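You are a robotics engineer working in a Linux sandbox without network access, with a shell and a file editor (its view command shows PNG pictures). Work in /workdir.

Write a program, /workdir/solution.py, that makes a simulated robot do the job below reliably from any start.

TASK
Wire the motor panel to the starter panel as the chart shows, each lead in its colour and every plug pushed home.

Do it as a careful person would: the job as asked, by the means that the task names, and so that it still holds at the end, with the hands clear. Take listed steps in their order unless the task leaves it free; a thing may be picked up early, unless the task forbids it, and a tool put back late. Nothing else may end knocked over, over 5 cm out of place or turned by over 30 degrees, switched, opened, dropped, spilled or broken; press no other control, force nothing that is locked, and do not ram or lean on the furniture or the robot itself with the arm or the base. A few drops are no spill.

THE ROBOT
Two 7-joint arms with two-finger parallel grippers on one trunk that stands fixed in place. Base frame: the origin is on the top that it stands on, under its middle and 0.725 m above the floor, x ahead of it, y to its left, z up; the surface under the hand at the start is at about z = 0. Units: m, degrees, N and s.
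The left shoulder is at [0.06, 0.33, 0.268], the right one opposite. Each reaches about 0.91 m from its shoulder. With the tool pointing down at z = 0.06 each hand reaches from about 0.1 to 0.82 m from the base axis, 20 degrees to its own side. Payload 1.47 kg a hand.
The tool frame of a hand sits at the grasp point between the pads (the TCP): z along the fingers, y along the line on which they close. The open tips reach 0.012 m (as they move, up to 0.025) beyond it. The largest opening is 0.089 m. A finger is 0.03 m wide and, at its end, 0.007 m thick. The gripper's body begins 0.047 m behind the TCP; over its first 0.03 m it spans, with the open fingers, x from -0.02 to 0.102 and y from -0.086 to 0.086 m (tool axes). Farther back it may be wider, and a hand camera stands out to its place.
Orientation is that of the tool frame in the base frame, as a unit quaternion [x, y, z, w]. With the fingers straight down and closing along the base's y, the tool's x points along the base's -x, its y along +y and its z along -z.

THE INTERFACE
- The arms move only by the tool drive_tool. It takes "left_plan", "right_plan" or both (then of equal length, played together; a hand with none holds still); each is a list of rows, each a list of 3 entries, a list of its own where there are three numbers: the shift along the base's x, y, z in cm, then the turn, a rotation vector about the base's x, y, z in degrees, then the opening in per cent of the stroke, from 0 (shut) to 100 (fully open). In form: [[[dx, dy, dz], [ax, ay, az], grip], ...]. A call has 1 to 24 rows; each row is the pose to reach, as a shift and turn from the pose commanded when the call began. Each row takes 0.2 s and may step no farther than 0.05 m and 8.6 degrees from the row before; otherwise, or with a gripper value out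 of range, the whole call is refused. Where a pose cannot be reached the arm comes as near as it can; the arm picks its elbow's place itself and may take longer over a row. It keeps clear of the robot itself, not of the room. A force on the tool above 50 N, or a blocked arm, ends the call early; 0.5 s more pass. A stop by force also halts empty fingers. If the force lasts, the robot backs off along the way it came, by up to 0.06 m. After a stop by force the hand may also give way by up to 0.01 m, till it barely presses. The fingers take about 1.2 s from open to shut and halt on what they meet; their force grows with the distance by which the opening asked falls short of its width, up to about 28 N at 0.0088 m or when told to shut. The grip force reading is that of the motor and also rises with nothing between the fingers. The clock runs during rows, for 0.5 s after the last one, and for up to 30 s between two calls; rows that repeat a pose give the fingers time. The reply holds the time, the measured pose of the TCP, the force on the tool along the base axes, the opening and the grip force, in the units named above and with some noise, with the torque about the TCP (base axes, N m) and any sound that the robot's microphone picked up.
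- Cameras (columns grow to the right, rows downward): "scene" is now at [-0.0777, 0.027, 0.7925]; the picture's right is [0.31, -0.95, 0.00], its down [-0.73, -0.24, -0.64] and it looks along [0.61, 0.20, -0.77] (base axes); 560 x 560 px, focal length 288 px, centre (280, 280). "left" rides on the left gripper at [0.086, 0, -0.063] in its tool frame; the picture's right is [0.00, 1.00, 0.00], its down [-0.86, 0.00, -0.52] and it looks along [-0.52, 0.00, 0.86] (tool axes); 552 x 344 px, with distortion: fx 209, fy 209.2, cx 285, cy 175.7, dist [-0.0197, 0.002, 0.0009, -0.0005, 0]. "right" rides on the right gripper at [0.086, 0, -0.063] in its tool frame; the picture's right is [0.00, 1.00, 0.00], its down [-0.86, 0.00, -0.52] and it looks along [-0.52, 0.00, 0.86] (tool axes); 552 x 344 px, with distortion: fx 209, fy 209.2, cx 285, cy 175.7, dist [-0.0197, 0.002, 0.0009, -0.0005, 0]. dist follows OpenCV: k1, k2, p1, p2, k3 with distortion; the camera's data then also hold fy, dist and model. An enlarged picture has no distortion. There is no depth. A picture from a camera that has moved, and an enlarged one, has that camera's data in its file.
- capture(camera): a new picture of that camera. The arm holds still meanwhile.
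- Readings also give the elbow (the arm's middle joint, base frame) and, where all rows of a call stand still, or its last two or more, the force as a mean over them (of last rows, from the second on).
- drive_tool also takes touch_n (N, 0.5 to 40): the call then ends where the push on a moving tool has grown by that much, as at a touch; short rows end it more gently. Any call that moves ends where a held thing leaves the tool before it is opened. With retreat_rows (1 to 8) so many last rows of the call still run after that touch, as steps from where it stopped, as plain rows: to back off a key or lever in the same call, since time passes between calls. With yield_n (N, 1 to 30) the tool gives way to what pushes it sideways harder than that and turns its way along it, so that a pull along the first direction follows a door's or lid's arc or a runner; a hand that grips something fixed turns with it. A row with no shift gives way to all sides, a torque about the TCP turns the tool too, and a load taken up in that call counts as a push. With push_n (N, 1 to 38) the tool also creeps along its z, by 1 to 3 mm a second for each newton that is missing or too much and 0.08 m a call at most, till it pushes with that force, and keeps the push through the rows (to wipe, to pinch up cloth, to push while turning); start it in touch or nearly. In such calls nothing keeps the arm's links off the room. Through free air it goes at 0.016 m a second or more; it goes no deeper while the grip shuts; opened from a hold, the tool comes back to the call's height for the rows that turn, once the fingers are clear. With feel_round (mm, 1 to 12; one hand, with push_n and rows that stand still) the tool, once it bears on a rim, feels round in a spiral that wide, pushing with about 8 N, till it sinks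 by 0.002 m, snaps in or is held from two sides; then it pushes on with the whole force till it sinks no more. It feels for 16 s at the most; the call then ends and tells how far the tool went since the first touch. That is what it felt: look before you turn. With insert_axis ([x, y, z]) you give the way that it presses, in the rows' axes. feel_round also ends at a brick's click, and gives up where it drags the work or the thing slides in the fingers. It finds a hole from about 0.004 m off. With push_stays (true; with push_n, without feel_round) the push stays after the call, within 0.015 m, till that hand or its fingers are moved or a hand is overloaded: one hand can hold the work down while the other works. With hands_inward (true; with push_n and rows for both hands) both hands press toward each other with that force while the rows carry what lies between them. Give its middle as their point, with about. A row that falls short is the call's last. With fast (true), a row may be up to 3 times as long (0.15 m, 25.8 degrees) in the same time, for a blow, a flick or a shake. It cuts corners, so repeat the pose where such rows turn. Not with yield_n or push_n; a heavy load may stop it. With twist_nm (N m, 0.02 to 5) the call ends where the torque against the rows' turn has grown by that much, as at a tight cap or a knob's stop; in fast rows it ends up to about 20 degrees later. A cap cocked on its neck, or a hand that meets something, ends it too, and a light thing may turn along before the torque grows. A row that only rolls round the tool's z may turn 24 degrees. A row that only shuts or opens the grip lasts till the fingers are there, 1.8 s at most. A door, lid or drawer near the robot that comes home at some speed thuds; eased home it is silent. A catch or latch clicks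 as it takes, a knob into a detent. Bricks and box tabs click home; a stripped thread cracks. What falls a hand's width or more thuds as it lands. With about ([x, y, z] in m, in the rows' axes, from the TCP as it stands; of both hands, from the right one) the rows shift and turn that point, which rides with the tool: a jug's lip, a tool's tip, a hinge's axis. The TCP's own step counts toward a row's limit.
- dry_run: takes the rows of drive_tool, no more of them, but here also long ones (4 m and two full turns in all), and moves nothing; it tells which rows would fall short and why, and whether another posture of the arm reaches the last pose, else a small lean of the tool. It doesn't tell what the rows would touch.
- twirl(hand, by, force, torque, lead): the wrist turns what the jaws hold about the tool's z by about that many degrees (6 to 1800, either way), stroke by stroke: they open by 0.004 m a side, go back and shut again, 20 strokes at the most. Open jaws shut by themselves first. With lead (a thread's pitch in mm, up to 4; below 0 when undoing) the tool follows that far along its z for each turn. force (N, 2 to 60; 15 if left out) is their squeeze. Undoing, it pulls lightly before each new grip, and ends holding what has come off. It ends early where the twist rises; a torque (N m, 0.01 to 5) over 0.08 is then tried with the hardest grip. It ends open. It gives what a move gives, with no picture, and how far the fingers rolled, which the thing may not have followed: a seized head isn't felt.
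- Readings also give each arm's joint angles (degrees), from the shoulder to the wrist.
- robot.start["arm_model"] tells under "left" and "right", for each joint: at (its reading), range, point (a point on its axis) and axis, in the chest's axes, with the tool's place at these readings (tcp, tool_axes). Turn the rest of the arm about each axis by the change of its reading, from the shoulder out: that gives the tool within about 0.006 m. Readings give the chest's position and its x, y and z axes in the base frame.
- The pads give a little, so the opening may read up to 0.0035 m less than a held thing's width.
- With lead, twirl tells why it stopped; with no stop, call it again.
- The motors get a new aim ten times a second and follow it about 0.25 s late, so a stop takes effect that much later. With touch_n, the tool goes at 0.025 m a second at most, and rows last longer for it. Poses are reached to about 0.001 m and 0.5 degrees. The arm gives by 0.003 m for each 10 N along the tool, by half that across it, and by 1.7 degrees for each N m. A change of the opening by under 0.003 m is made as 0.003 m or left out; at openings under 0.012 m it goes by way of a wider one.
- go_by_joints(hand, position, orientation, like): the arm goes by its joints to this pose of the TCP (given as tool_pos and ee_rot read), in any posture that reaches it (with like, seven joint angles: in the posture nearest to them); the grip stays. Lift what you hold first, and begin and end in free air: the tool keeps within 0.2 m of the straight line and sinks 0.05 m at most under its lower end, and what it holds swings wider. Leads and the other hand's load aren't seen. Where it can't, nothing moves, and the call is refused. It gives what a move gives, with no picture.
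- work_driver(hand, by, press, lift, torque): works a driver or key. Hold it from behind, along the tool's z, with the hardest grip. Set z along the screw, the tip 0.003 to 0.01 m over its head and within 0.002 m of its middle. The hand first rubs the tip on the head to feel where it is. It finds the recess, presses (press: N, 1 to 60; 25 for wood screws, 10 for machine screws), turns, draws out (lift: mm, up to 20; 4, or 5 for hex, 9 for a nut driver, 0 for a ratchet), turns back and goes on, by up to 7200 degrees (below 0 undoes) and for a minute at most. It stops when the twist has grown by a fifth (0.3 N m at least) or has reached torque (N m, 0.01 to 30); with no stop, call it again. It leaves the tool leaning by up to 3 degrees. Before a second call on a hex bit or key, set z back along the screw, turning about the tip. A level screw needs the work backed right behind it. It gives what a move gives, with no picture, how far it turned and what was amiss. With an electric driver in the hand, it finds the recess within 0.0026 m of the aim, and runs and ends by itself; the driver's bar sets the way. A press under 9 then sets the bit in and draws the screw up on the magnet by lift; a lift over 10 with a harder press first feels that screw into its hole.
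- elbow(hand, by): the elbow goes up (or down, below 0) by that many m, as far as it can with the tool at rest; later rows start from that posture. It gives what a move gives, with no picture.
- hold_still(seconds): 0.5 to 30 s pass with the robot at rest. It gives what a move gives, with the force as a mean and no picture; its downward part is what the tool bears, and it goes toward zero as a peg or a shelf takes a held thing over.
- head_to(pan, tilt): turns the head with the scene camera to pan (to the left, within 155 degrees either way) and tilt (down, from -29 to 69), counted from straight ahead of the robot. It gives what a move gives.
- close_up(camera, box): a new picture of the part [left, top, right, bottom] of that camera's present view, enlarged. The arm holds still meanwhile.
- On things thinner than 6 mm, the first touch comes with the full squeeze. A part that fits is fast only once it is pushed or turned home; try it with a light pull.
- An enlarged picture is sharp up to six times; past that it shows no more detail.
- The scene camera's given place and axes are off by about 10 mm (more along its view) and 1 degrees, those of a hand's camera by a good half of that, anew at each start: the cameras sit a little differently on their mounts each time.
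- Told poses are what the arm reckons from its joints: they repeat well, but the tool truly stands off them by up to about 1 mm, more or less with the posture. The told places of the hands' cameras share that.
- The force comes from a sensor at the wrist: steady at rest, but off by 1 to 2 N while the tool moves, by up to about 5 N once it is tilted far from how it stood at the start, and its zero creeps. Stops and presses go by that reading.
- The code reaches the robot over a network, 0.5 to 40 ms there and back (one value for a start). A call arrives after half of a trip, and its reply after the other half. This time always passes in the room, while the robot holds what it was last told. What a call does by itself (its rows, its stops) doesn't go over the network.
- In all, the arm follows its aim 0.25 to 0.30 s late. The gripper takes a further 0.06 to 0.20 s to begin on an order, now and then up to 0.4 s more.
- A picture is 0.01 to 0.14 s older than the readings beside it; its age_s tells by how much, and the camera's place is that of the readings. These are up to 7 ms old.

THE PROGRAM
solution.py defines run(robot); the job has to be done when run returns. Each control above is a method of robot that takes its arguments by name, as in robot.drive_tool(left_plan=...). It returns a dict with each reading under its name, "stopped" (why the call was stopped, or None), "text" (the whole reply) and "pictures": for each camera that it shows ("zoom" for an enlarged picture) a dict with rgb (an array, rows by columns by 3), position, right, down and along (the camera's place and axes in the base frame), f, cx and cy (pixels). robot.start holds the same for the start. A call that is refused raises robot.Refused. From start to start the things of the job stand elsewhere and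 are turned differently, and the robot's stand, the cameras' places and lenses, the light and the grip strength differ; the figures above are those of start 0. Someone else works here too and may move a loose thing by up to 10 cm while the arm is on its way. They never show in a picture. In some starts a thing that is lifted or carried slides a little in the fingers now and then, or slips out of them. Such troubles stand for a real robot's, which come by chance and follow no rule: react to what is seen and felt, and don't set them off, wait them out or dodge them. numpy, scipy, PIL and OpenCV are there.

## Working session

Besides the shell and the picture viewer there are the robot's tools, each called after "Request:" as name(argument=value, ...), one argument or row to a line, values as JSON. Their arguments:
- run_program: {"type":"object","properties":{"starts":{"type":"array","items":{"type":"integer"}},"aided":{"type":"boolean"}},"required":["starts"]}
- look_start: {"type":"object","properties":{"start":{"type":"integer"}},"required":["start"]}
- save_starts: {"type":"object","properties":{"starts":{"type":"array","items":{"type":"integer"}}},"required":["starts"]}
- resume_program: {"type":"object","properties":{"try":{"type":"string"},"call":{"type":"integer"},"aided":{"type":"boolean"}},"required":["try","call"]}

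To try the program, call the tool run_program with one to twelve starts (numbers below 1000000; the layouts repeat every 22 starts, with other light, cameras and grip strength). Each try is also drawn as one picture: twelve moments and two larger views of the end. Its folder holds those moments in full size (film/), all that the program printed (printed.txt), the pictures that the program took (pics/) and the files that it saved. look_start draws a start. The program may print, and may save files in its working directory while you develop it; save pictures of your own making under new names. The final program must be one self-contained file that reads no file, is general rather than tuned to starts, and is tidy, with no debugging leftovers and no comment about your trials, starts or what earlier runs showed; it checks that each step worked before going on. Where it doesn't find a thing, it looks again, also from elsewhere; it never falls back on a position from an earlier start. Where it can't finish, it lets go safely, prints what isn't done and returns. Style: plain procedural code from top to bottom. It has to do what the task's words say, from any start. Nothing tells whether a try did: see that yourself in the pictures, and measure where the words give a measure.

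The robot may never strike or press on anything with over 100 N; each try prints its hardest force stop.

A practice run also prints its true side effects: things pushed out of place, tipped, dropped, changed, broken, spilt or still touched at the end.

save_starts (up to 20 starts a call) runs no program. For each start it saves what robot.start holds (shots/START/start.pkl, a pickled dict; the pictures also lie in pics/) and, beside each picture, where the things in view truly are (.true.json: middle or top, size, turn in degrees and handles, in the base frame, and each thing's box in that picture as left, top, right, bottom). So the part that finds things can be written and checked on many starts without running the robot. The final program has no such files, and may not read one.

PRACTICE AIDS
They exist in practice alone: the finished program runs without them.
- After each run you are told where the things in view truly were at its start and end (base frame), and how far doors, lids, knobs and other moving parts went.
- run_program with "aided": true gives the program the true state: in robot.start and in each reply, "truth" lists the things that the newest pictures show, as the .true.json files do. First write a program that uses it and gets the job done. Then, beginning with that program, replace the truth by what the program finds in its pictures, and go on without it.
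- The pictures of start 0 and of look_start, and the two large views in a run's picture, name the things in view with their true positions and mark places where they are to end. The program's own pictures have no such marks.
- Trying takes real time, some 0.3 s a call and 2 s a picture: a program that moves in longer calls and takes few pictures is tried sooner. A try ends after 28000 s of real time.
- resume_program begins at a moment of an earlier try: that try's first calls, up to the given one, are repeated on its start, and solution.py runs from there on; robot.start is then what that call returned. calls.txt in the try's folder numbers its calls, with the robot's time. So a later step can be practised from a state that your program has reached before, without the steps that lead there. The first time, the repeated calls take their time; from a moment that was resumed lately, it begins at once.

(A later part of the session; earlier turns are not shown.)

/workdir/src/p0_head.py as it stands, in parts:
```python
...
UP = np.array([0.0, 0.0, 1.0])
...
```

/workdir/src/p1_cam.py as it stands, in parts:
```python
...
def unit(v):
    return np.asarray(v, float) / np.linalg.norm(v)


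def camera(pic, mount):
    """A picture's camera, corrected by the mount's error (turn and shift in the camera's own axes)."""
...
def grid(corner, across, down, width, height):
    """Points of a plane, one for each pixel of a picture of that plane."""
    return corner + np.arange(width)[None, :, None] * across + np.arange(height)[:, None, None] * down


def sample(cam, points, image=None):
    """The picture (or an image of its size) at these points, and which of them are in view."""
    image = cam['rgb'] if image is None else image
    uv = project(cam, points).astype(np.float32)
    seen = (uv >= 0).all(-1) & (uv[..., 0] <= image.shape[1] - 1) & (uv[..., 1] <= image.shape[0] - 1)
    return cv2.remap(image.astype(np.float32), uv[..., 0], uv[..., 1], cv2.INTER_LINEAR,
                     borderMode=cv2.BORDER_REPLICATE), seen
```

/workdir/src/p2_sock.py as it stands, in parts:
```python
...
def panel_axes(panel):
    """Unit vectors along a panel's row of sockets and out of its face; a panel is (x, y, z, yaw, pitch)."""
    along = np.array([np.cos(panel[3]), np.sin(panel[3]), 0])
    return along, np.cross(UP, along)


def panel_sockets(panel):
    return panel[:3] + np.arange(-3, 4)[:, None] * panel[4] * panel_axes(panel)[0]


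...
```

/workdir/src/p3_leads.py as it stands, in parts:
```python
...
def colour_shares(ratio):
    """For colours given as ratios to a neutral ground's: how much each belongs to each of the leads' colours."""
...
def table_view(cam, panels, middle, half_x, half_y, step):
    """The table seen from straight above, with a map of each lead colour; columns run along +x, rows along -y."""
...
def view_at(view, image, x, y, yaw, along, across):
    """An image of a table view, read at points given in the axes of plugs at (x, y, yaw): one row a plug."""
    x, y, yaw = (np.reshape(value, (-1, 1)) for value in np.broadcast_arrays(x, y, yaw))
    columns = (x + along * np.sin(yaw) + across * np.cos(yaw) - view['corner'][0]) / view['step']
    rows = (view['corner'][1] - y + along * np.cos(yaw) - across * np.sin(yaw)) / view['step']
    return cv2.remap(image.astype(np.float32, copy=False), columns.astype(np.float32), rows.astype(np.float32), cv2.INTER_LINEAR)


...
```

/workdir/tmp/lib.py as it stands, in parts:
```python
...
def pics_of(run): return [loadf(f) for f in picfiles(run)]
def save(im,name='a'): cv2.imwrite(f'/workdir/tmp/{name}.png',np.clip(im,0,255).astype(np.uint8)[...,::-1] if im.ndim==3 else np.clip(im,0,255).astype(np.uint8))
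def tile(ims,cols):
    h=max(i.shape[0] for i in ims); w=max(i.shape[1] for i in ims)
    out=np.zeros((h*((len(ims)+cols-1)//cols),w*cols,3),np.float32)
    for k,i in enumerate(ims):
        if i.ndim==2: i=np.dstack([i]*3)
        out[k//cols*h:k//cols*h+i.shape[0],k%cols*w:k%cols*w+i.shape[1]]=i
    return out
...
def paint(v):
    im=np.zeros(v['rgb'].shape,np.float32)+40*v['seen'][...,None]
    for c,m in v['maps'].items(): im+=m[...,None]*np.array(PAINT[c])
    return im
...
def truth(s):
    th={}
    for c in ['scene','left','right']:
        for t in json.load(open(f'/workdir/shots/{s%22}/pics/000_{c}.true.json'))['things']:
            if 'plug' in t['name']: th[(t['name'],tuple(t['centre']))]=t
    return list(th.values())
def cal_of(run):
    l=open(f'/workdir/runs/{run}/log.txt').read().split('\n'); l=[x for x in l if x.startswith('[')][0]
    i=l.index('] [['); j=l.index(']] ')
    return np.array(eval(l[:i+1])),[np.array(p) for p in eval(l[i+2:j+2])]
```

View /workdir/tmp/a.png

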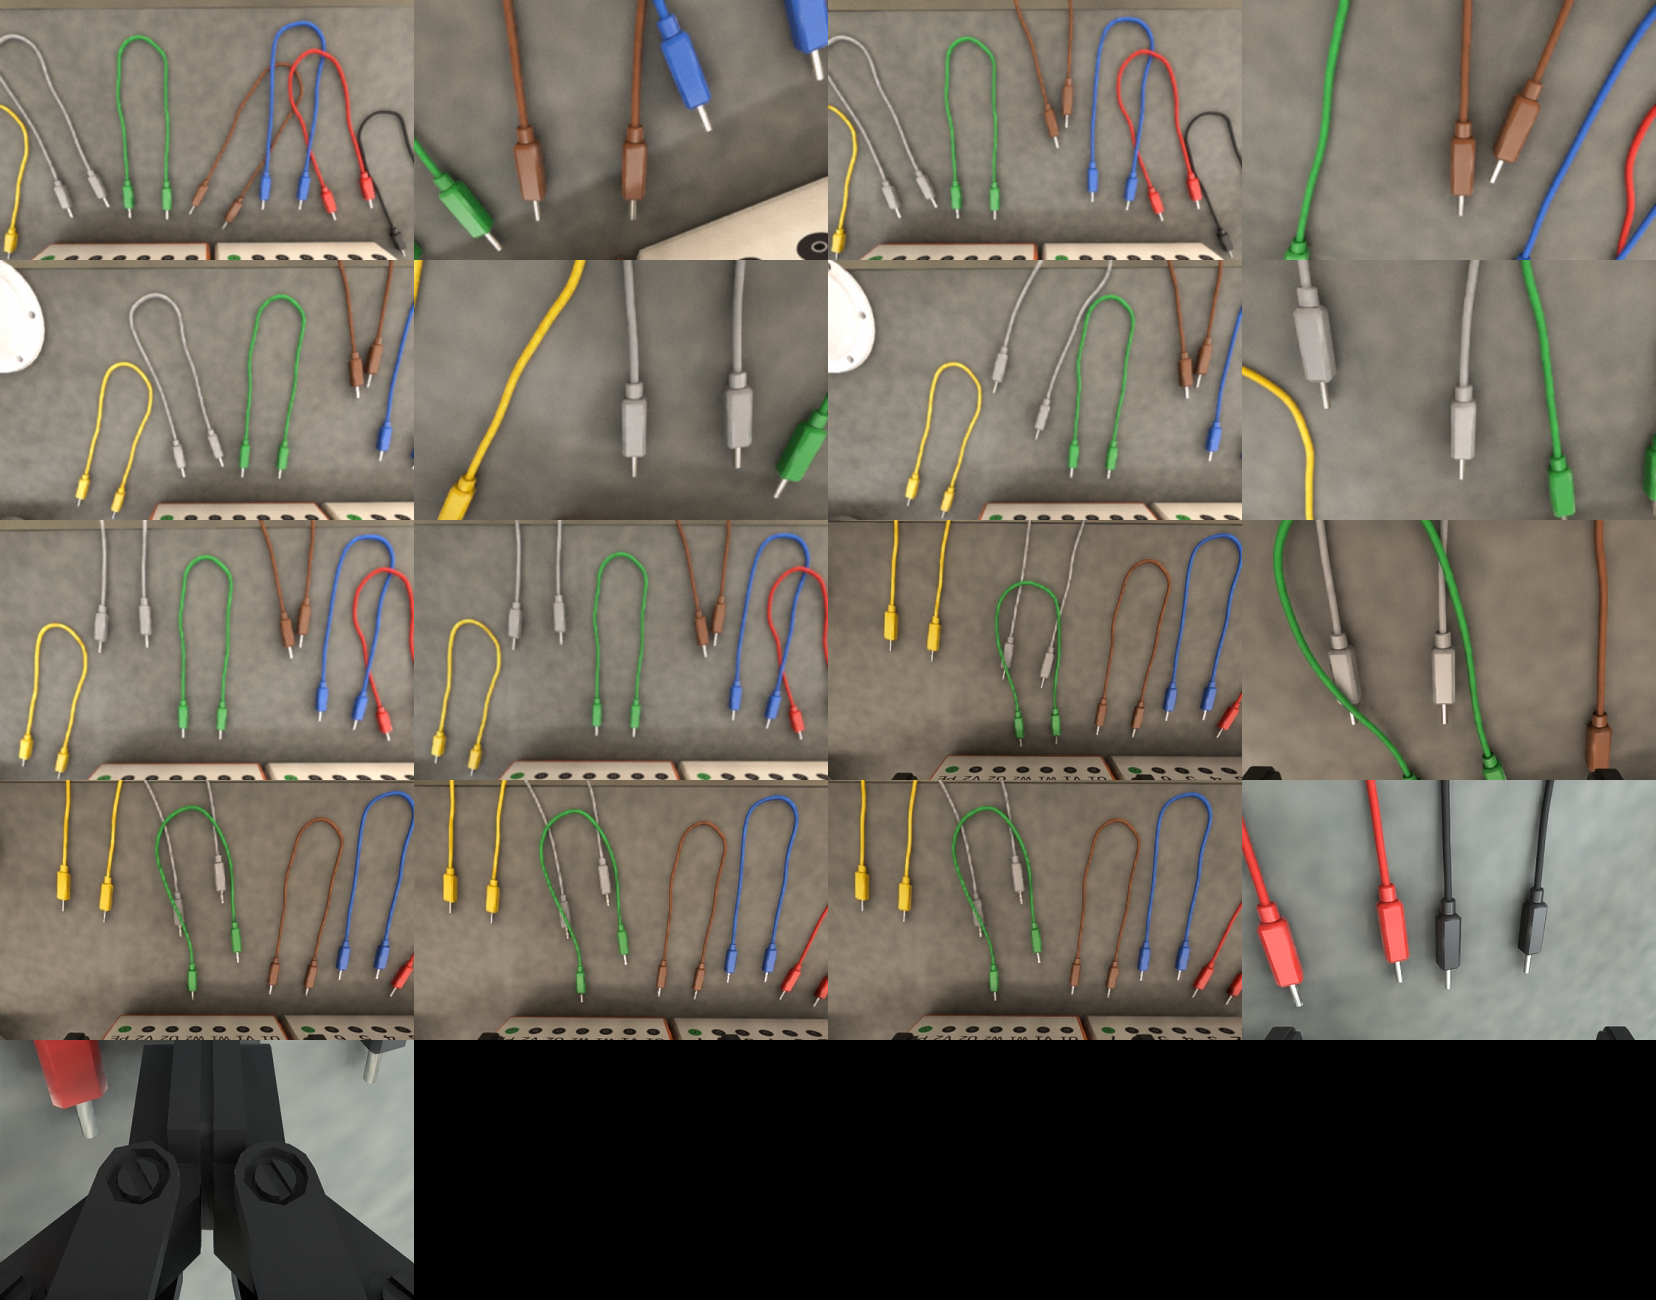

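```bash
cd /workdir/tmp; python - <<'EOF'
from lib import *
ims=[]
for s in range(11):
    P=pics_of(f'011_start{s}'); m,p=cal_of(f'011_start{s}')
    T=[t for t in truth(s) if 'black' in t['name']]
    c=np.mean([t['centre'] for t in T],0)
    for k in (-2,-1):
        v=table_view(camera(P[k],m),p,c,0.06,0.05,0.0006)
        ims+= [v['rgb'],paint(v)]
save(tile(ims,8))
EOF
```

```text
(no output)
```

View /workdir/tmp/a.png

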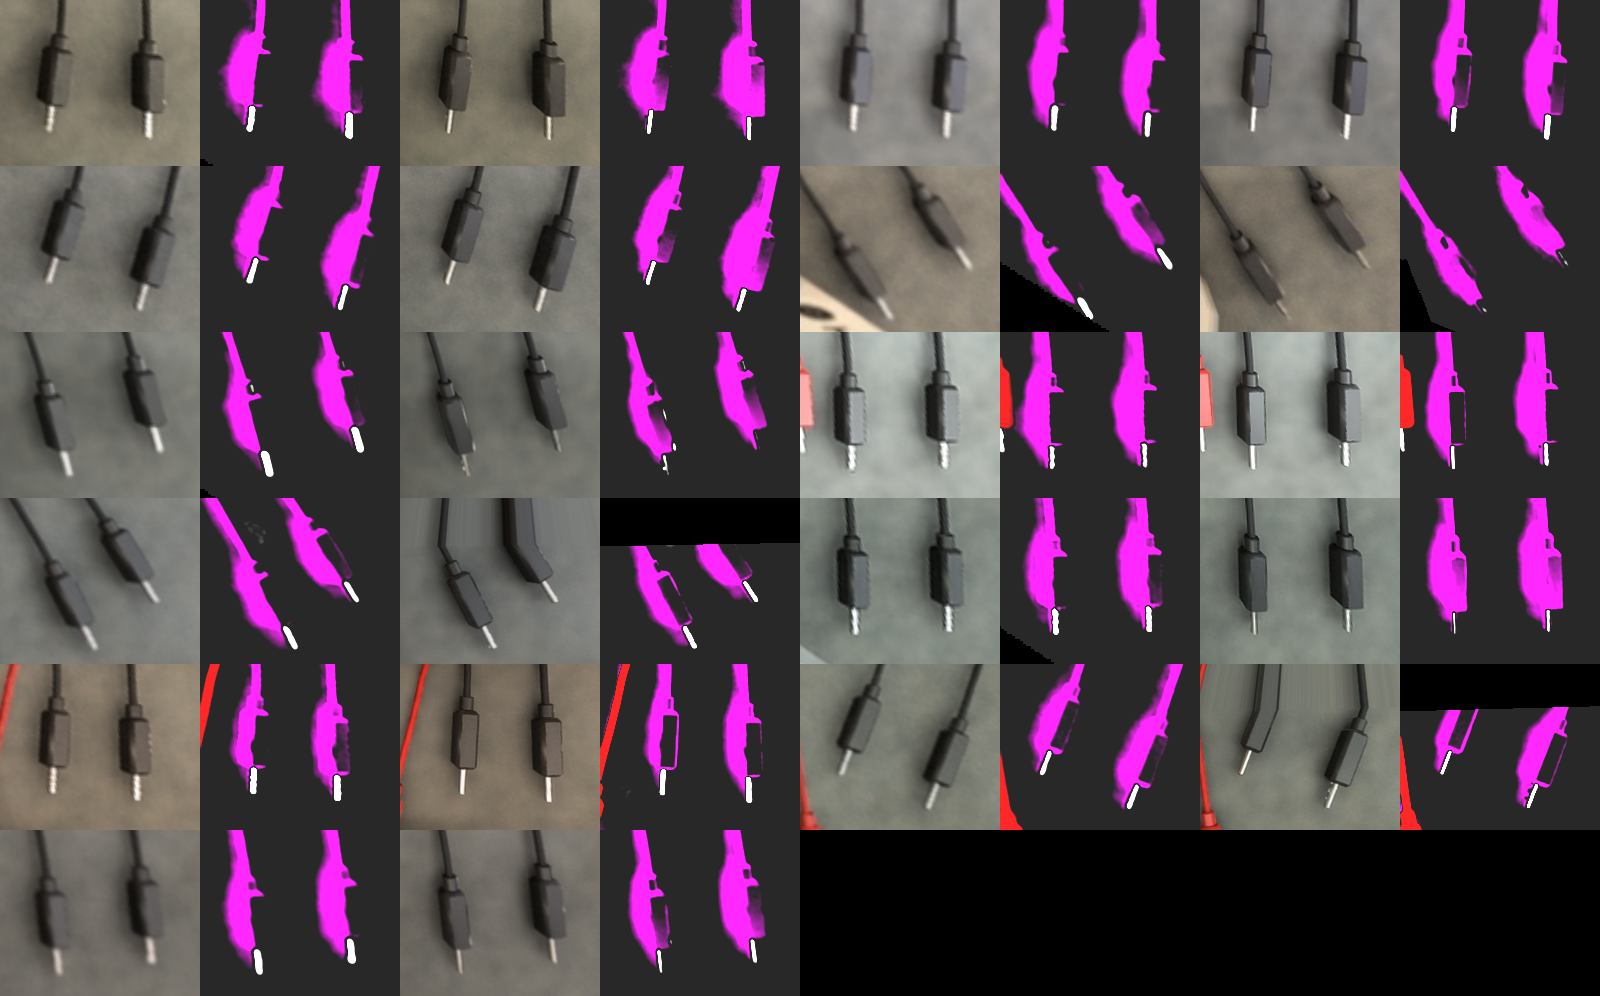

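```bash
cd /workdir/tmp; python - <<'EOF'
from lib import *
ims=[]
for s in range(11):
    P=pics_of(f'011_start{s}'); m,p=cal_of(f'011_start{s}')
    T=[t for t in truth(s) if 'black' in t['name']]
    c=np.mean([t['centre'] for t in T],0)
    for k in (-2,):
        v=table_view(camera(P[k],m),p,c,0.06,0.05,0.0006)
        t=v['tint']; L=t.mean(2); B=t[...,2]-(t[...,0]+t[...,1])/2
        ims+= [v['rgb'],128+L*100,128+B*800]
        tt=T[0]; yaw=np.radians(tt['yaw']-180)
        ac=np.arange(-0.016,0.017,0.002)
        pr=view_at(v,t,tt['centre'][0],tt['centre'][1],yaw,0*ac-0.004,ac)[0]
        print(s,'L',pr.mean(1).round(2)); print('  B',(pr[:,2]-pr[:,:2].mean(1)).round(2))
save(tile(ims,9))
EOF
```

```text
0 L [-0.26 -0.38 -0.51 -0.83 -1.74 -1.67 -1.52 -1.03 -0.64 -0.22 -0.1  -0.1  -0.13 -0.06  0.01 -0.01 -0.01]
  B [-0.01 -0.    0.01 -0.   -0.16 -0.12 -0.07 -0.02  0.    0.04  0.04  0.04  0.03  0.02  0.02  0.    0.01]
1 L [-0.21 -0.33 -0.44 -0.57 -1.12 -1.54 -1.46 -1.04 -0.6  -0.27 -0.1  -0.08 -0.09 -0.09  0.01  0.02  0.01]
  B [-0.01 -0.01 -0.02 -0.03 -0.06 -0.08 -0.09 -0.07 -0.01  0.04  0.08  0.08  0.08  0.05  0.02  0.01 -0.  ]
2 L [-0.1  -0.2  -0.31 -0.39 -0.53 -1.24 -1.71 -1.58 -1.48 -0.96 -0.56 -0.22 -0.15 -0.14 -0.15 -0.05  0.  ]
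  B [-0.01 -0.02 -0.02 -0.    0.   -0.04 -0.05 -0.08 -0.09 -0.01  0.02  0.05  0.07  0.06  0.04  0.03  0.01]
3 L [-0.09 -0.18 -0.28 -0.39 -0.69 -1.16 -1.04 -0.56 -0.24 -0.18 -0.19 -0.19 -0.22 -0.08 -0.01 -0.03 -0.04]
  B [-0.    0.01  0.01  0.02  0.02  0.    0.01  0.04  0.07  0.06  0.06  0.05  0.03  0.01 -0.    0.    0.  ]
4 L [-0.17 -0.26 -0.38 -0.56 -1.18 -1.46 -1.3  -0.73 -0.31 -0.15 -0.13 -0.14 -0.16 -0.08 -0.03 -0.03 -0.02]
  B [-0.    0.   -0.   -0.   -0.03 -0.03 -0.03 -0.    0.02  0.04  0.05  0.05  0.04  0.02  0.01  0.01  0.01]
5 L [-0.53 -0.58 -1.48 -1.7  -1.66 -1.4  -0.88 -0.4  -0.03 -0.05 -0.06 -0.06 -0.   -0.   -0.01 -0.01 -0.01]
  B [ 0.01 -0.   -0.03 -0.03 -0.04 -0.02  0.02  0.03  0.03  0.04  0.04  0.02  0.   -0.    0.    0.    0.  ]
6 L [-0.22 -0.38 -0.53 -0.7  -1.22 -1.31 -0.91 -0.38 -0.14 -0.12 -0.13 -0.16 -0.19 -0.02  0.    0.   -0.  ]
  B [-0.05 -0.05 -0.05 -0.03 -0.06 -0.09 -0.07 -0.05  0.02  0.04  0.05  0.05  0.02  0.01  0.01  0.02  0.01]
7 L [-0.28 -0.46 -0.46 -1.14 -1.68 -1.6  -1.53 -0.8  -0.46 -0.16 -0.15 -0.14 -0.17 -0.09 -0.05 -0.04 -0.01]
  B [-0.02 -0.01 -0.   -0.04 -0.09 -0.05 -0.08 -0.03  0.02  0.05  0.06  0.06  0.05  0.03  0.01  0.    0.  ]
8 L [-0.31 -0.48 -1.27 -1.45 -1.27 -0.51 -0.24 -0.16 -0.15 -0.18 -0.2   0.03  0.    0.01  0.03  0.02  0.01]
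  B [-0.02  0.01 -0.08 -0.11 -0.07  0.02  0.04  0.05  0.06  0.06  0.04  0.03 -0.   -0.   -0.   -0.01 -0.  ]
9 L [-0.18 -0.24 -0.32 -0.55 -1.45 -1.63 -1.35 -0.9  -0.33 -0.13 -0.15 -0.16 -0.16 -0.01  0.01  0.    0.01]
  B [-0.01 -0.    0.   -0.   -0.05 -0.06 -0.04 -0.01  0.04  0.05  0.04  0.04  0.03  0.02  0.01  0.01  0.  ]
10 L [-0.31 -0.43 -0.58 -1.08 -1.6  -1.49 -1.03 -0.59 -0.27 -0.1  -0.09 -0.09 -0.07 -0.04 -0.03 -0.04 -0.03]
  B [ 0.    0.   -0.   -0.03 -0.05 -0.05 -0.05  0.01  0.04  0.05  0.06  0.05  0.03  0.01 -0.01 -0.01  0.01]
```

View /workdir/tmp/a.png

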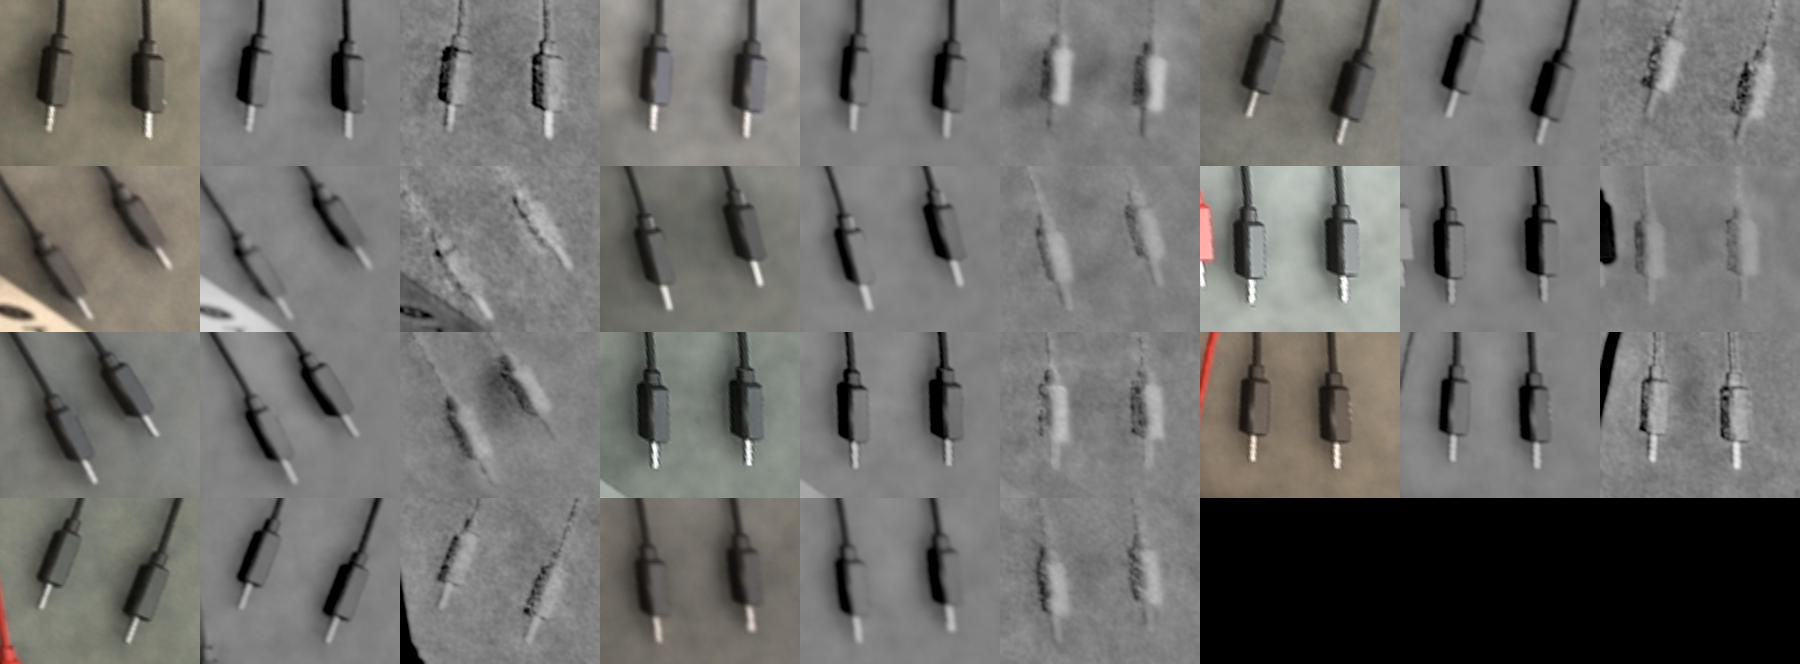

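```bash
cd /workdir; cat > src/p3z_chart.py <<'EOF'


# ---------------------------------------------------------------- the chart

def find_bars(cam):
    """The chart's seven colour bars from top to bottom, each as the pixels of its left and right end; or None."""
    ink = cv2.GaussianBlur(cam['rgb'].min(2), (0, 0), 0.6)
    paper = cv2.morphologyEx(ink, cv2.MORPH_CLOSE, np.ones((41, 1), np.uint8))
    up = unit(cam['axes'][:2] @ UP)
    right = np.array([-up[1], up[0]])
    for level in (0.86, 0.82, 0.9, 0.78):
        bars = []
        for outline in cv2.findContours((ink < level * paper).astype(np.uint8), cv2.RETR_LIST, cv2.CHAIN_APPROX_NONE)[0]:
            hull = cv2.convexHull(outline)
            thick, long = sorted(cv2.minAreaRect(hull)[1])
            if long > 60 and 5 < long / max(thick, 1) < 20 and cv2.contourArea(outline) > 0.7 * thick * long:
                points = outline[:, 0].astype(float)
                line = cv2.fitLine(points.astype(np.float32), cv2.DIST_L2, 0, 0.01, 0.01).ravel()
                way = line[:2] * np.sign(line[:2] @ right)
                offsets = points - line[2:]
                reach = offsets[np.abs(offsets @ [-way[1], way[0]]) < 1.5] @ way
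                bars.append(line[2:] + np.outer([reach.min(), reach.max()], way))
        bars = np.reshape(sorted(bars, key=lambda bar: -bar.mean(0) @ up), (-1, 2, 2))
        for bar in bars:
            length = np.linalg.norm(bar[1] - bar[0])
            stack = bars[(np.abs((bars - bar) @ right) < 0.2 * length).all(1) & (np.abs((bars - bar) @ up) < 0.7 * length).all(1)]
            if len(stack) == 7 and np.diff(stack.mean(1) @ up).std() < 0.025 * length:
                return stack
    return None


def glyph(patch):
    """The print in a patch, cut to its bounds and brought to a standard size, for comparing by dot product."""
    dark = np.clip(1 - patch.max(2) / np.percentile(patch.max(2), 80), 0, 1)
    count, labels, stats, _ = cv2.connectedComponentsWithStats((dark > 0.5 * dark.max()).astype(np.uint8))
    tall = [k for k in range(1, count) if 0.3 < stats[k, cv2.CC_STAT_HEIGHT] / len(dark) < 0.97]
    left, top, width, height = cv2.boundingRect(np.isin(labels, tall).astype(np.uint8))
    if not tall:
        return np.zeros(40 * 24)
    shape = cv2.GaussianBlur(cv2.resize(dark[top:top + height, left:left + width], (40, 24), interpolation=cv2.INTER_AREA), (0, 0), 1.2)
    return unit(shape.ravel() - shape.mean())


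def socket_labels(cam, panel):
    """The labels printed above a panel's sockets."""
    along, step = panel_axes(panel)[0], 0.0004
    return [glyph(sample(cam, grid(socket + 0.0165 * along + 0.0375 * UP, -step * along, -step * UP, 83, 66))[0])
            for socket in panel_sockets(panel)]


def read_chart(cam, labels):
    """For each colour the numbers of its two sockets (0 to 6 on one panel, 7 to 13 on the other); None if unclear."""
    bars = find_bars(cam)
    if bars is None:
        return None
    flat = np.array([[(200, 30 + 60 * row), (600, 30 + 60 * row)] for row in range(7)], float)
    sheet = cv2.warpPerspective(cam['rgb'].astype(np.float32), cv2.findHomography(bars.reshape(-1, 2), flat.reshape(-1, 2))[0],
                                (800, 420), borderMode=cv2.BORDER_REPLICATE)
    colours, printed = [], []
    for row in sheet.reshape(7, 60, 800, 3):
        paper = np.median(row[:, 184:194], (0, 1))
        shares = colour_shares(np.median(row[22:38, 210:260], (0, 1)) / (0.42 * paper) + 0.01)
        colours.append(max(shares, key=shares.get))
        printed += [glyph(row[:, 60:192]), glyph(row[:, 608:740])]
    likeness = np.array(printed) @ np.transpose(labels)
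    cells, sockets = linear_sum_assignment(-likeness)
    pairs = np.sort(sockets.reshape(7, 2))
    if len(set(colours)) < 7 or likeness[cells, sockets].min() < 0.6 or (pairs // 7 != [0, 1]).any():
        return None
    return {colour: tuple(pair.tolist()) for colour, pair in zip(colours, pairs)}
EOF
cd tmp; cat > t9.py <<'EOF'
from lib import *
import lib
G=[]; og=lib.glyph
def g(p):
    r=og(p); G.append((p,r)); return r
lib.glyph=g
for s in range(11):
    G.clear()
    P=pics_of(f'011_start{s}'); m,p=cal_of(f'011_start{s}')
    L=lib.socket_labels(camera(P[2],m),p[0])+lib.socket_labels(camera(P[8],m),p[1])
    w=lib.read_chart(camera(P[10],m),L)
    if len(G)==28:
        M=np.array([x[1] for x in G[14:]])@np.array(L).T; o=np.sort(M,1)
        print(s,w,o[:,-1].min().round(2),(o[:,-1]-o[:,-2]).min().round(2),find_bars(camera(P[9],m)) is not None)
    else: print(s,'no bars')
    if s==0: save(tile([x[0] for x in G],14))
EOF
python t9.py
```

```text
0 {'brown': (6, 13), 'black': (5, 12), 'grey': (4, 11), 'red': (2, 10), 'yellow': (1, 9), 'blue': (3, 8), 'green': (0, 7)} 0.97 0.21 True
1 {'brown': (6, 13), 'black': (5, 12), 'grey': (4, 11), 'red': (2, 10), 'yellow': (1, 9), 'blue': (3, 8), 'green': (0, 7)} 0.98 0.23 True
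2 {'brown': (6, 13), 'black': (5, 12), 'grey': (4, 11), 'red': (2, 10), 'yellow': (1, 9), 'blue': (3, 8), 'green': (0, 7)} 0.96 0.22 False
3 no bars
4 {'brown': (6, 13), 'black': (5, 12), 'grey': (4, 11), 'red': (2, 10), 'yellow': (1, 9), 'blue': (3, 8), 'green': (0, 7)} 0.97 0.24 True
5 {'brown': (6, 13), 'black': (5, 12), 'grey': (4, 11), 'red': (2, 10), 'yellow': (1, 9), 'blue': (3, 8), 'green': (0, 7)} 0.98 0.21 True
6 {'brown': (6, 13), 'black': (5, 12), 'grey': (4, 11), 'red': (2, 10), 'yellow': (1, 9), 'blue': (3, 8), 'green': (0, 7)} 0.96 0.24 False
7 {'brown': (6, 13), 'black': (5, 12), 'grey': (4, 11), 'red': (2, 10), 'yellow': (1, 9), 'blue': (3, 8), 'green': (0, 7)} 0.94 0.22 True
8 {'brown': (6, 13), 'black': (5, 12), 'grey': (4, 11), 'red': (2, 10), 'yellow': (1, 9), 'blue': (3, 8), 'green': (0, 7)} 0.96 0.23 True
9 no bars
10 {'brown': (6, 13), 'black': (5, 12), 'grey': (4, 11), 'red': (2, 10), 'yellow': (1, 9), 'blue': (3, 8), 'green': (0, 7)} 0.97 0.23 False
```

View /workdir/tmp/a.png

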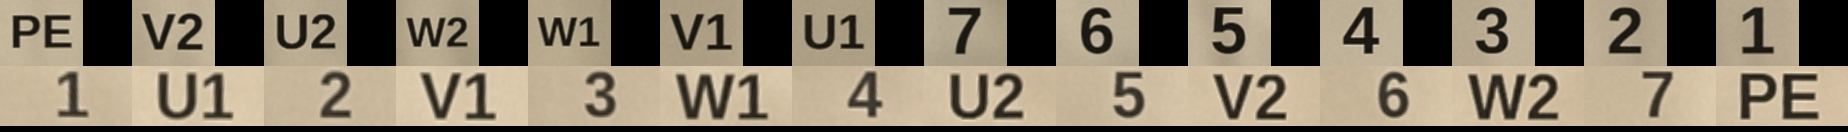

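```bash
cd /workdir; ls; ls src tmp runs; wc -l src/*.py *.py; cat src/p0_head.py src/p1_cam.py src/p2_sock.py
```

```text
dev_trace.py
exp1.py
exp2.py
exp3.py
exp_begin.py
exp_cals.py
exp_common.py
exp_ops.py
mkcal.py
pics
runs
shots
solution.py
src
start0
tmp
runs:
002_start1
004_start0
005_start0
006_start0
006_start1
006_start12
006_start19
006_start3
006_start9
007_start0
008_start0
009_start0
010_start0
011_start0
011_start1
011_start10
011_start2
011_start3
011_start4
011_start5
011_start6
011_start7
011_start8
011_start9
012_start2
012_start3
012_start4
012_start5
012_start7
012_start8

src:
p0_head.py
p1_cam.py
p2_sock.py
p3_leads.py
p3z_chart.py
p4_move.py

tmp:
a.png
cal0.pkl
cal1.pkl
cal12.pkl
cal19.pkl
cal3.pkl
cal9.pkl
cam.py
kin.py
lib.py
m_left0.png
m_left1.png
m_right0.png
m_right1.png
m_scene0.png
m_scene1.png
mont.py
stats.py
t1.py
t2.py
t3.py
t4.py
t5.py
t6.py
t7.py
t8.py
t9.py
v.py
   19 src/p0_head.py
   51 src/p1_cam.py
   99 src/p2_sock.py
  176 src/p3_leads.py
   70 src/p3z_chart.py
   79 src/p4_move.py
   13 dev_trace.py
   68 exp1.py
   14 exp2.py
   87 exp3.py
   21 exp_begin.py
    2 exp_cals.py
   41 exp_common.py
   70 exp_ops.py
    5 mkcal.py
  596 solution.py
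 1411 total
"""Wires the motor panel to the starter panel as the chart shows."""
import cv2
import numpy as np
from scipy import ndimage
from scipy.optimize import least_squares, linear_sum_assignment
from scipy.spatial.transform import Rotation as Rot

UP = np.array([0.0, 0.0, 1.0])
COLOURS = ('brown', 'black', 'grey', 'red', 'yellow', 'blue', 'green')

# The panels: height and spacing of the sockets, and the size of a panel's box.
SOCKET_Z, PITCH = 0.05, 0.034
PANEL_HALF, PANEL_DEPTH, PANEL_TOP = 0.127, 0.062, 0.112

# A plug, measured along its axis from its middle toward the pin.
PIN_TIP, BODY_FRONT, BODY_REAR, PLUG_REAR = 0.0285, 0.012, -0.0205, -0.0285
PLUG_WIDTH, PLUG_Z = 0.0124, 0.0062

CAMERA_IN_TOOL = np.array([0.086, 0, -0.063])


# ---------------------------------------------------------------- cameras

def unit(v):
    return np.asarray(v, float) / np.linalg.norm(v)


def camera(pic, mount):
    """A picture's camera, corrected by the mount's error (turn and shift in the camera's own axes)."""
    told = np.array([pic['right'], pic['down'], pic['along']], float)
    return {'axes': Rot.from_rotvec(mount[:3]).as_matrix() @ told,
            'at': np.array(pic['position'], float) + mount[3:] @ told,
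            'K': np.array([[pic['f'], 0, pic['cx']], [0, pic.get('fy', pic['f']), pic['cy']], [0, 0, 1.0]]),
            'dist': np.array(pic.get('dist', np.zeros(5)), float),
            'rgb': pic['rgb']}


def project(cam, points):
    q = (np.asarray(points, float) - cam['at']) @ cam['axes'].T
    depth = np.maximum(q[..., 2], 1e-4)
    x, y = np.clip(q[..., 0] / depth, -3, 3), np.clip(q[..., 1] / depth, -3, 3)
    k1, k2, p1, p2, k3 = cam['dist']
    r2 = x * x + y * y
    radial = 1 + r2 * (k1 + r2 * (k2 + r2 * k3))
    u = x * radial + 2 * p1 * x * y + p2 * (r2 + 2 * x * x)
    v = y * radial + 2 * p2 * x * y + p1 * (r2 + 2 * y * y)
    K = cam['K']
    return np.stack([K[0, 0] * u + K[0, 2], K[1, 1] * v + K[1, 2]], -1)


def on_plane(cam, pixels, point, normal):
    """Where the rays through these pixels meet a plane."""
    flat = cv2.undistortPoints(np.reshape(pixels, (-1, 1, 2)).astype(float), cam['K'], cam['dist']).reshape(-1, 2)
    rays = np.c_[flat, np.ones(len(flat))] @ cam['axes']
    hits = cam['at'] + rays * (np.dot(point - cam['at'], normal) / (rays @ normal))[:, None]
    return hits.reshape(np.shape(pixels)[:-1] + (3,))


def grid(corner, across, down, width, height):
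    """Points of a plane, one for each pixel of a picture of that plane."""
    return corner + np.arange(width)[None, :, None] * across + np.arange(height)[:, None, None] * down


def sample(cam, points, image=None):
    """The picture (or an image of its size) at these points, and which of them are in view."""
    image = cam['rgb'] if image is None else image
    uv = project(cam, points).astype(np.float32)
    seen = (uv >= 0).all(-1) & (uv[..., 0] <= image.shape[1] - 1) & (uv[..., 1] <= image.shape[0] - 1)
    return cv2.remap(image.astype(np.float32), uv[..., 0], uv[..., 1], cv2.INTER_LINEAR,
                     borderMode=cv2.BORDER_REPLICATE), seen


# ---------------------------------------------------------------- panels and chart

def find_socket_rows(cam):
    """Rows of seven evenly spaced round sockets, as points at the sockets' height."""
    red = cv2.GaussianBlur(cam['rgb'][..., 0], (0, 0), 0.8)
    plate = cv2.morphologyEx(red, cv2.MORPH_CLOSE, np.ones((19, 19), np.uint8))
    spots = []
    for level in (0.5, 0.6, 0.7):
        for outline in cv2.findContours((red < level * plate).astype(np.uint8), cv2.RETR_LIST, cv2.CHAIN_APPROX_NONE)[0]:
            area = cv2.contourArea(outline)
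            if len(outline) < 12 or not 30 < area < 500:
                continue
            middle, (a, b), _ = cv2.fitEllipse(outline)
            if min(a, b) > 0.45 * max(a, b) and abs(area / (np.pi * a * b / 4) - 1) < 0.06:
                spot = on_plane(cam, np.array(middle), SOCKET_Z * UP, UP)
                if all(np.linalg.norm(spot - other) > 0.01 for other in spots):
                    spots.append(spot)
    spots, rows = np.reshape(spots, (-1, 3)), []
    for first in spots:
        for last in spots:
            if abs(np.linalg.norm(last - first) - 6 * PITCH) < 0.025 and np.cross(last - first, cam['at'] - first)[2] > 0:
                row = np.linspace(first, last, 7)
                miss = np.linalg.norm(row[:, None] - spots, axis=2).min(1)
                if (miss < 0.004).sum() >= 6:
                    rows.append((np.minimum(miss, 0.01).sum(), row))
    kept = []
    for _, row in sorted(rows, key=lambda item: item[0]):
        if all(np.linalg.norm(row[3] - other[3]) > 6 * PITCH for other in kept):
            kept.append(row)
    return sorted(kept, key=lambda row: row[3, 0])


def panel_axes(panel):
    """Unit vectors along a panel's row of sockets and out of its face; a panel is (x, y, z, yaw, pitch)."""
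    along = np.array([np.cos(panel[3]), np.sin(panel[3]), 0])
    return along, np.cross(UP, along)


def panel_sockets(panel):
    return panel[:3] + np.arange(-3, 4)[:, None] * panel[4] * panel_axes(panel)[0]


def socket_pixel(cam, guess, along, out):
    """The pixel of a socket's middle, from a circle fitted to its rim; None unless the whole rim shows."""
    step, half = 0.00025, 80
    patch, seen = sample(cam, grid(guess - half * step * (along + UP), step * along, step * UP, 2 * half + 1, 2 * half + 1))
    red = cv2.GaussianBlur(patch[..., 0], (0, 0), 1.5)
    disc = cv2.circle(np.zeros((81, 81), np.float32), (40, 40), 38, 1.0, -1)
    match = cv2.matchTemplate(-red, disc, cv2.TM_CCOEFF_NORMED)
    middle = np.array(cv2.minMaxLoc(match)[3], float) + 40
    turn = np.linspace(0, 2 * np.pi, 48, endpoint=False)
    spokes, radii = np.c_[np.cos(turn), np.sin(turn)], np.arange(26, 53.0)
    for _ in range(2):
        at = (middle + spokes[:, None] * radii[None, :, None]).astype(np.float32)
        lines = cv2.remap(red, at[..., 0], at[..., 1], cv2.INTER_LINEAR, borderMode=cv2.BORDER_REPLICATE)
        inner, outer = np.median(lines[:, :3]), np.median(lines[:, -5:])
        if outer < 1.4 * inner:
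            return None
        rim = radii[0] + np.clip((outer - lines - 0.2 * (outer - inner)) / (0.6 * (outer - inner)), 0, 1).sum(1)
        model = np.c_[spokes, np.ones(48), np.cos(2 * turn), np.sin(2 * turn)]
        fit = np.linalg.lstsq(model, rim, rcond=None)[0]
        middle = middle + fit[:2]
    inside = cv2.circle(np.zeros(seen.shape, np.uint8), tuple(int(v) for v in middle), 48, 1, -1) > 0
    if np.std(rim - model @ fit) > 1.5 or abs(fit[2] - 39) > 6 or not seen[inside].all():
        return None
    return project(cam, guess + (middle[0] - half) * step * along + (middle[1] - half) * step * UP)


def calibrate(pics, panels, mount):
    """Fits the hand camera's mount and both panels to the sockets seen from several sides."""
    for _ in range(3):
        sights = []
        for pic in pics:
            cam, found = camera(pic, mount), {}
            for n, panel in enumerate(panels):
                along, out = panel_axes(panel)
                for k, guess in enumerate(panel_sockets(panel)):
                    if np.linalg.norm(guess - cam['at']) < 0.42 and unit(cam['at'] - guess) @ out > 0.5:
                        pixel = socket_pixel(cam, guess, along, out)
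                        if pixel is not None:
                            found[7 * n + k] = pixel
            if len(found) >= 3:
                sights.append((pic, list(found), np.array(list(found.values()))))

        def misses(x):
            sockets = np.vstack([panel_sockets(x[6:11]), panel_sockets(x[11:16])])
            slack = x[16:].reshape(-1, 6)
            parts = [(project(camera(pic, x[:6] + own), sockets[which]) - pixels).ravel() / 0.15
                     for (pic, which, pixels), own in zip(sights, slack)]
            return np.concatenate(parts + [x[:3] / 0.012, x[3:6] / 0.006, slack[:, :3].ravel() / 0.0008,
                                           slack[:, 3:].ravel() / 0.0003, (x[[8, 13]] - SOCKET_Z) / 0.002])

        fit = least_squares(misses, np.r_[mount, panels[0], panels[1], np.zeros(6 * len(sights))],
                            loss='soft_l1', f_scale=2, x_scale=0.001)
        mount, panels = fit.x[:6], [fit.x[6:11], fit.x[11:16]]
    count = sum(len(which) for _, which, _ in sights)
    return mount, panels, count, 0.15 * np.median(np.abs(fit.fun[:2 * count])) if count else np.inf
```

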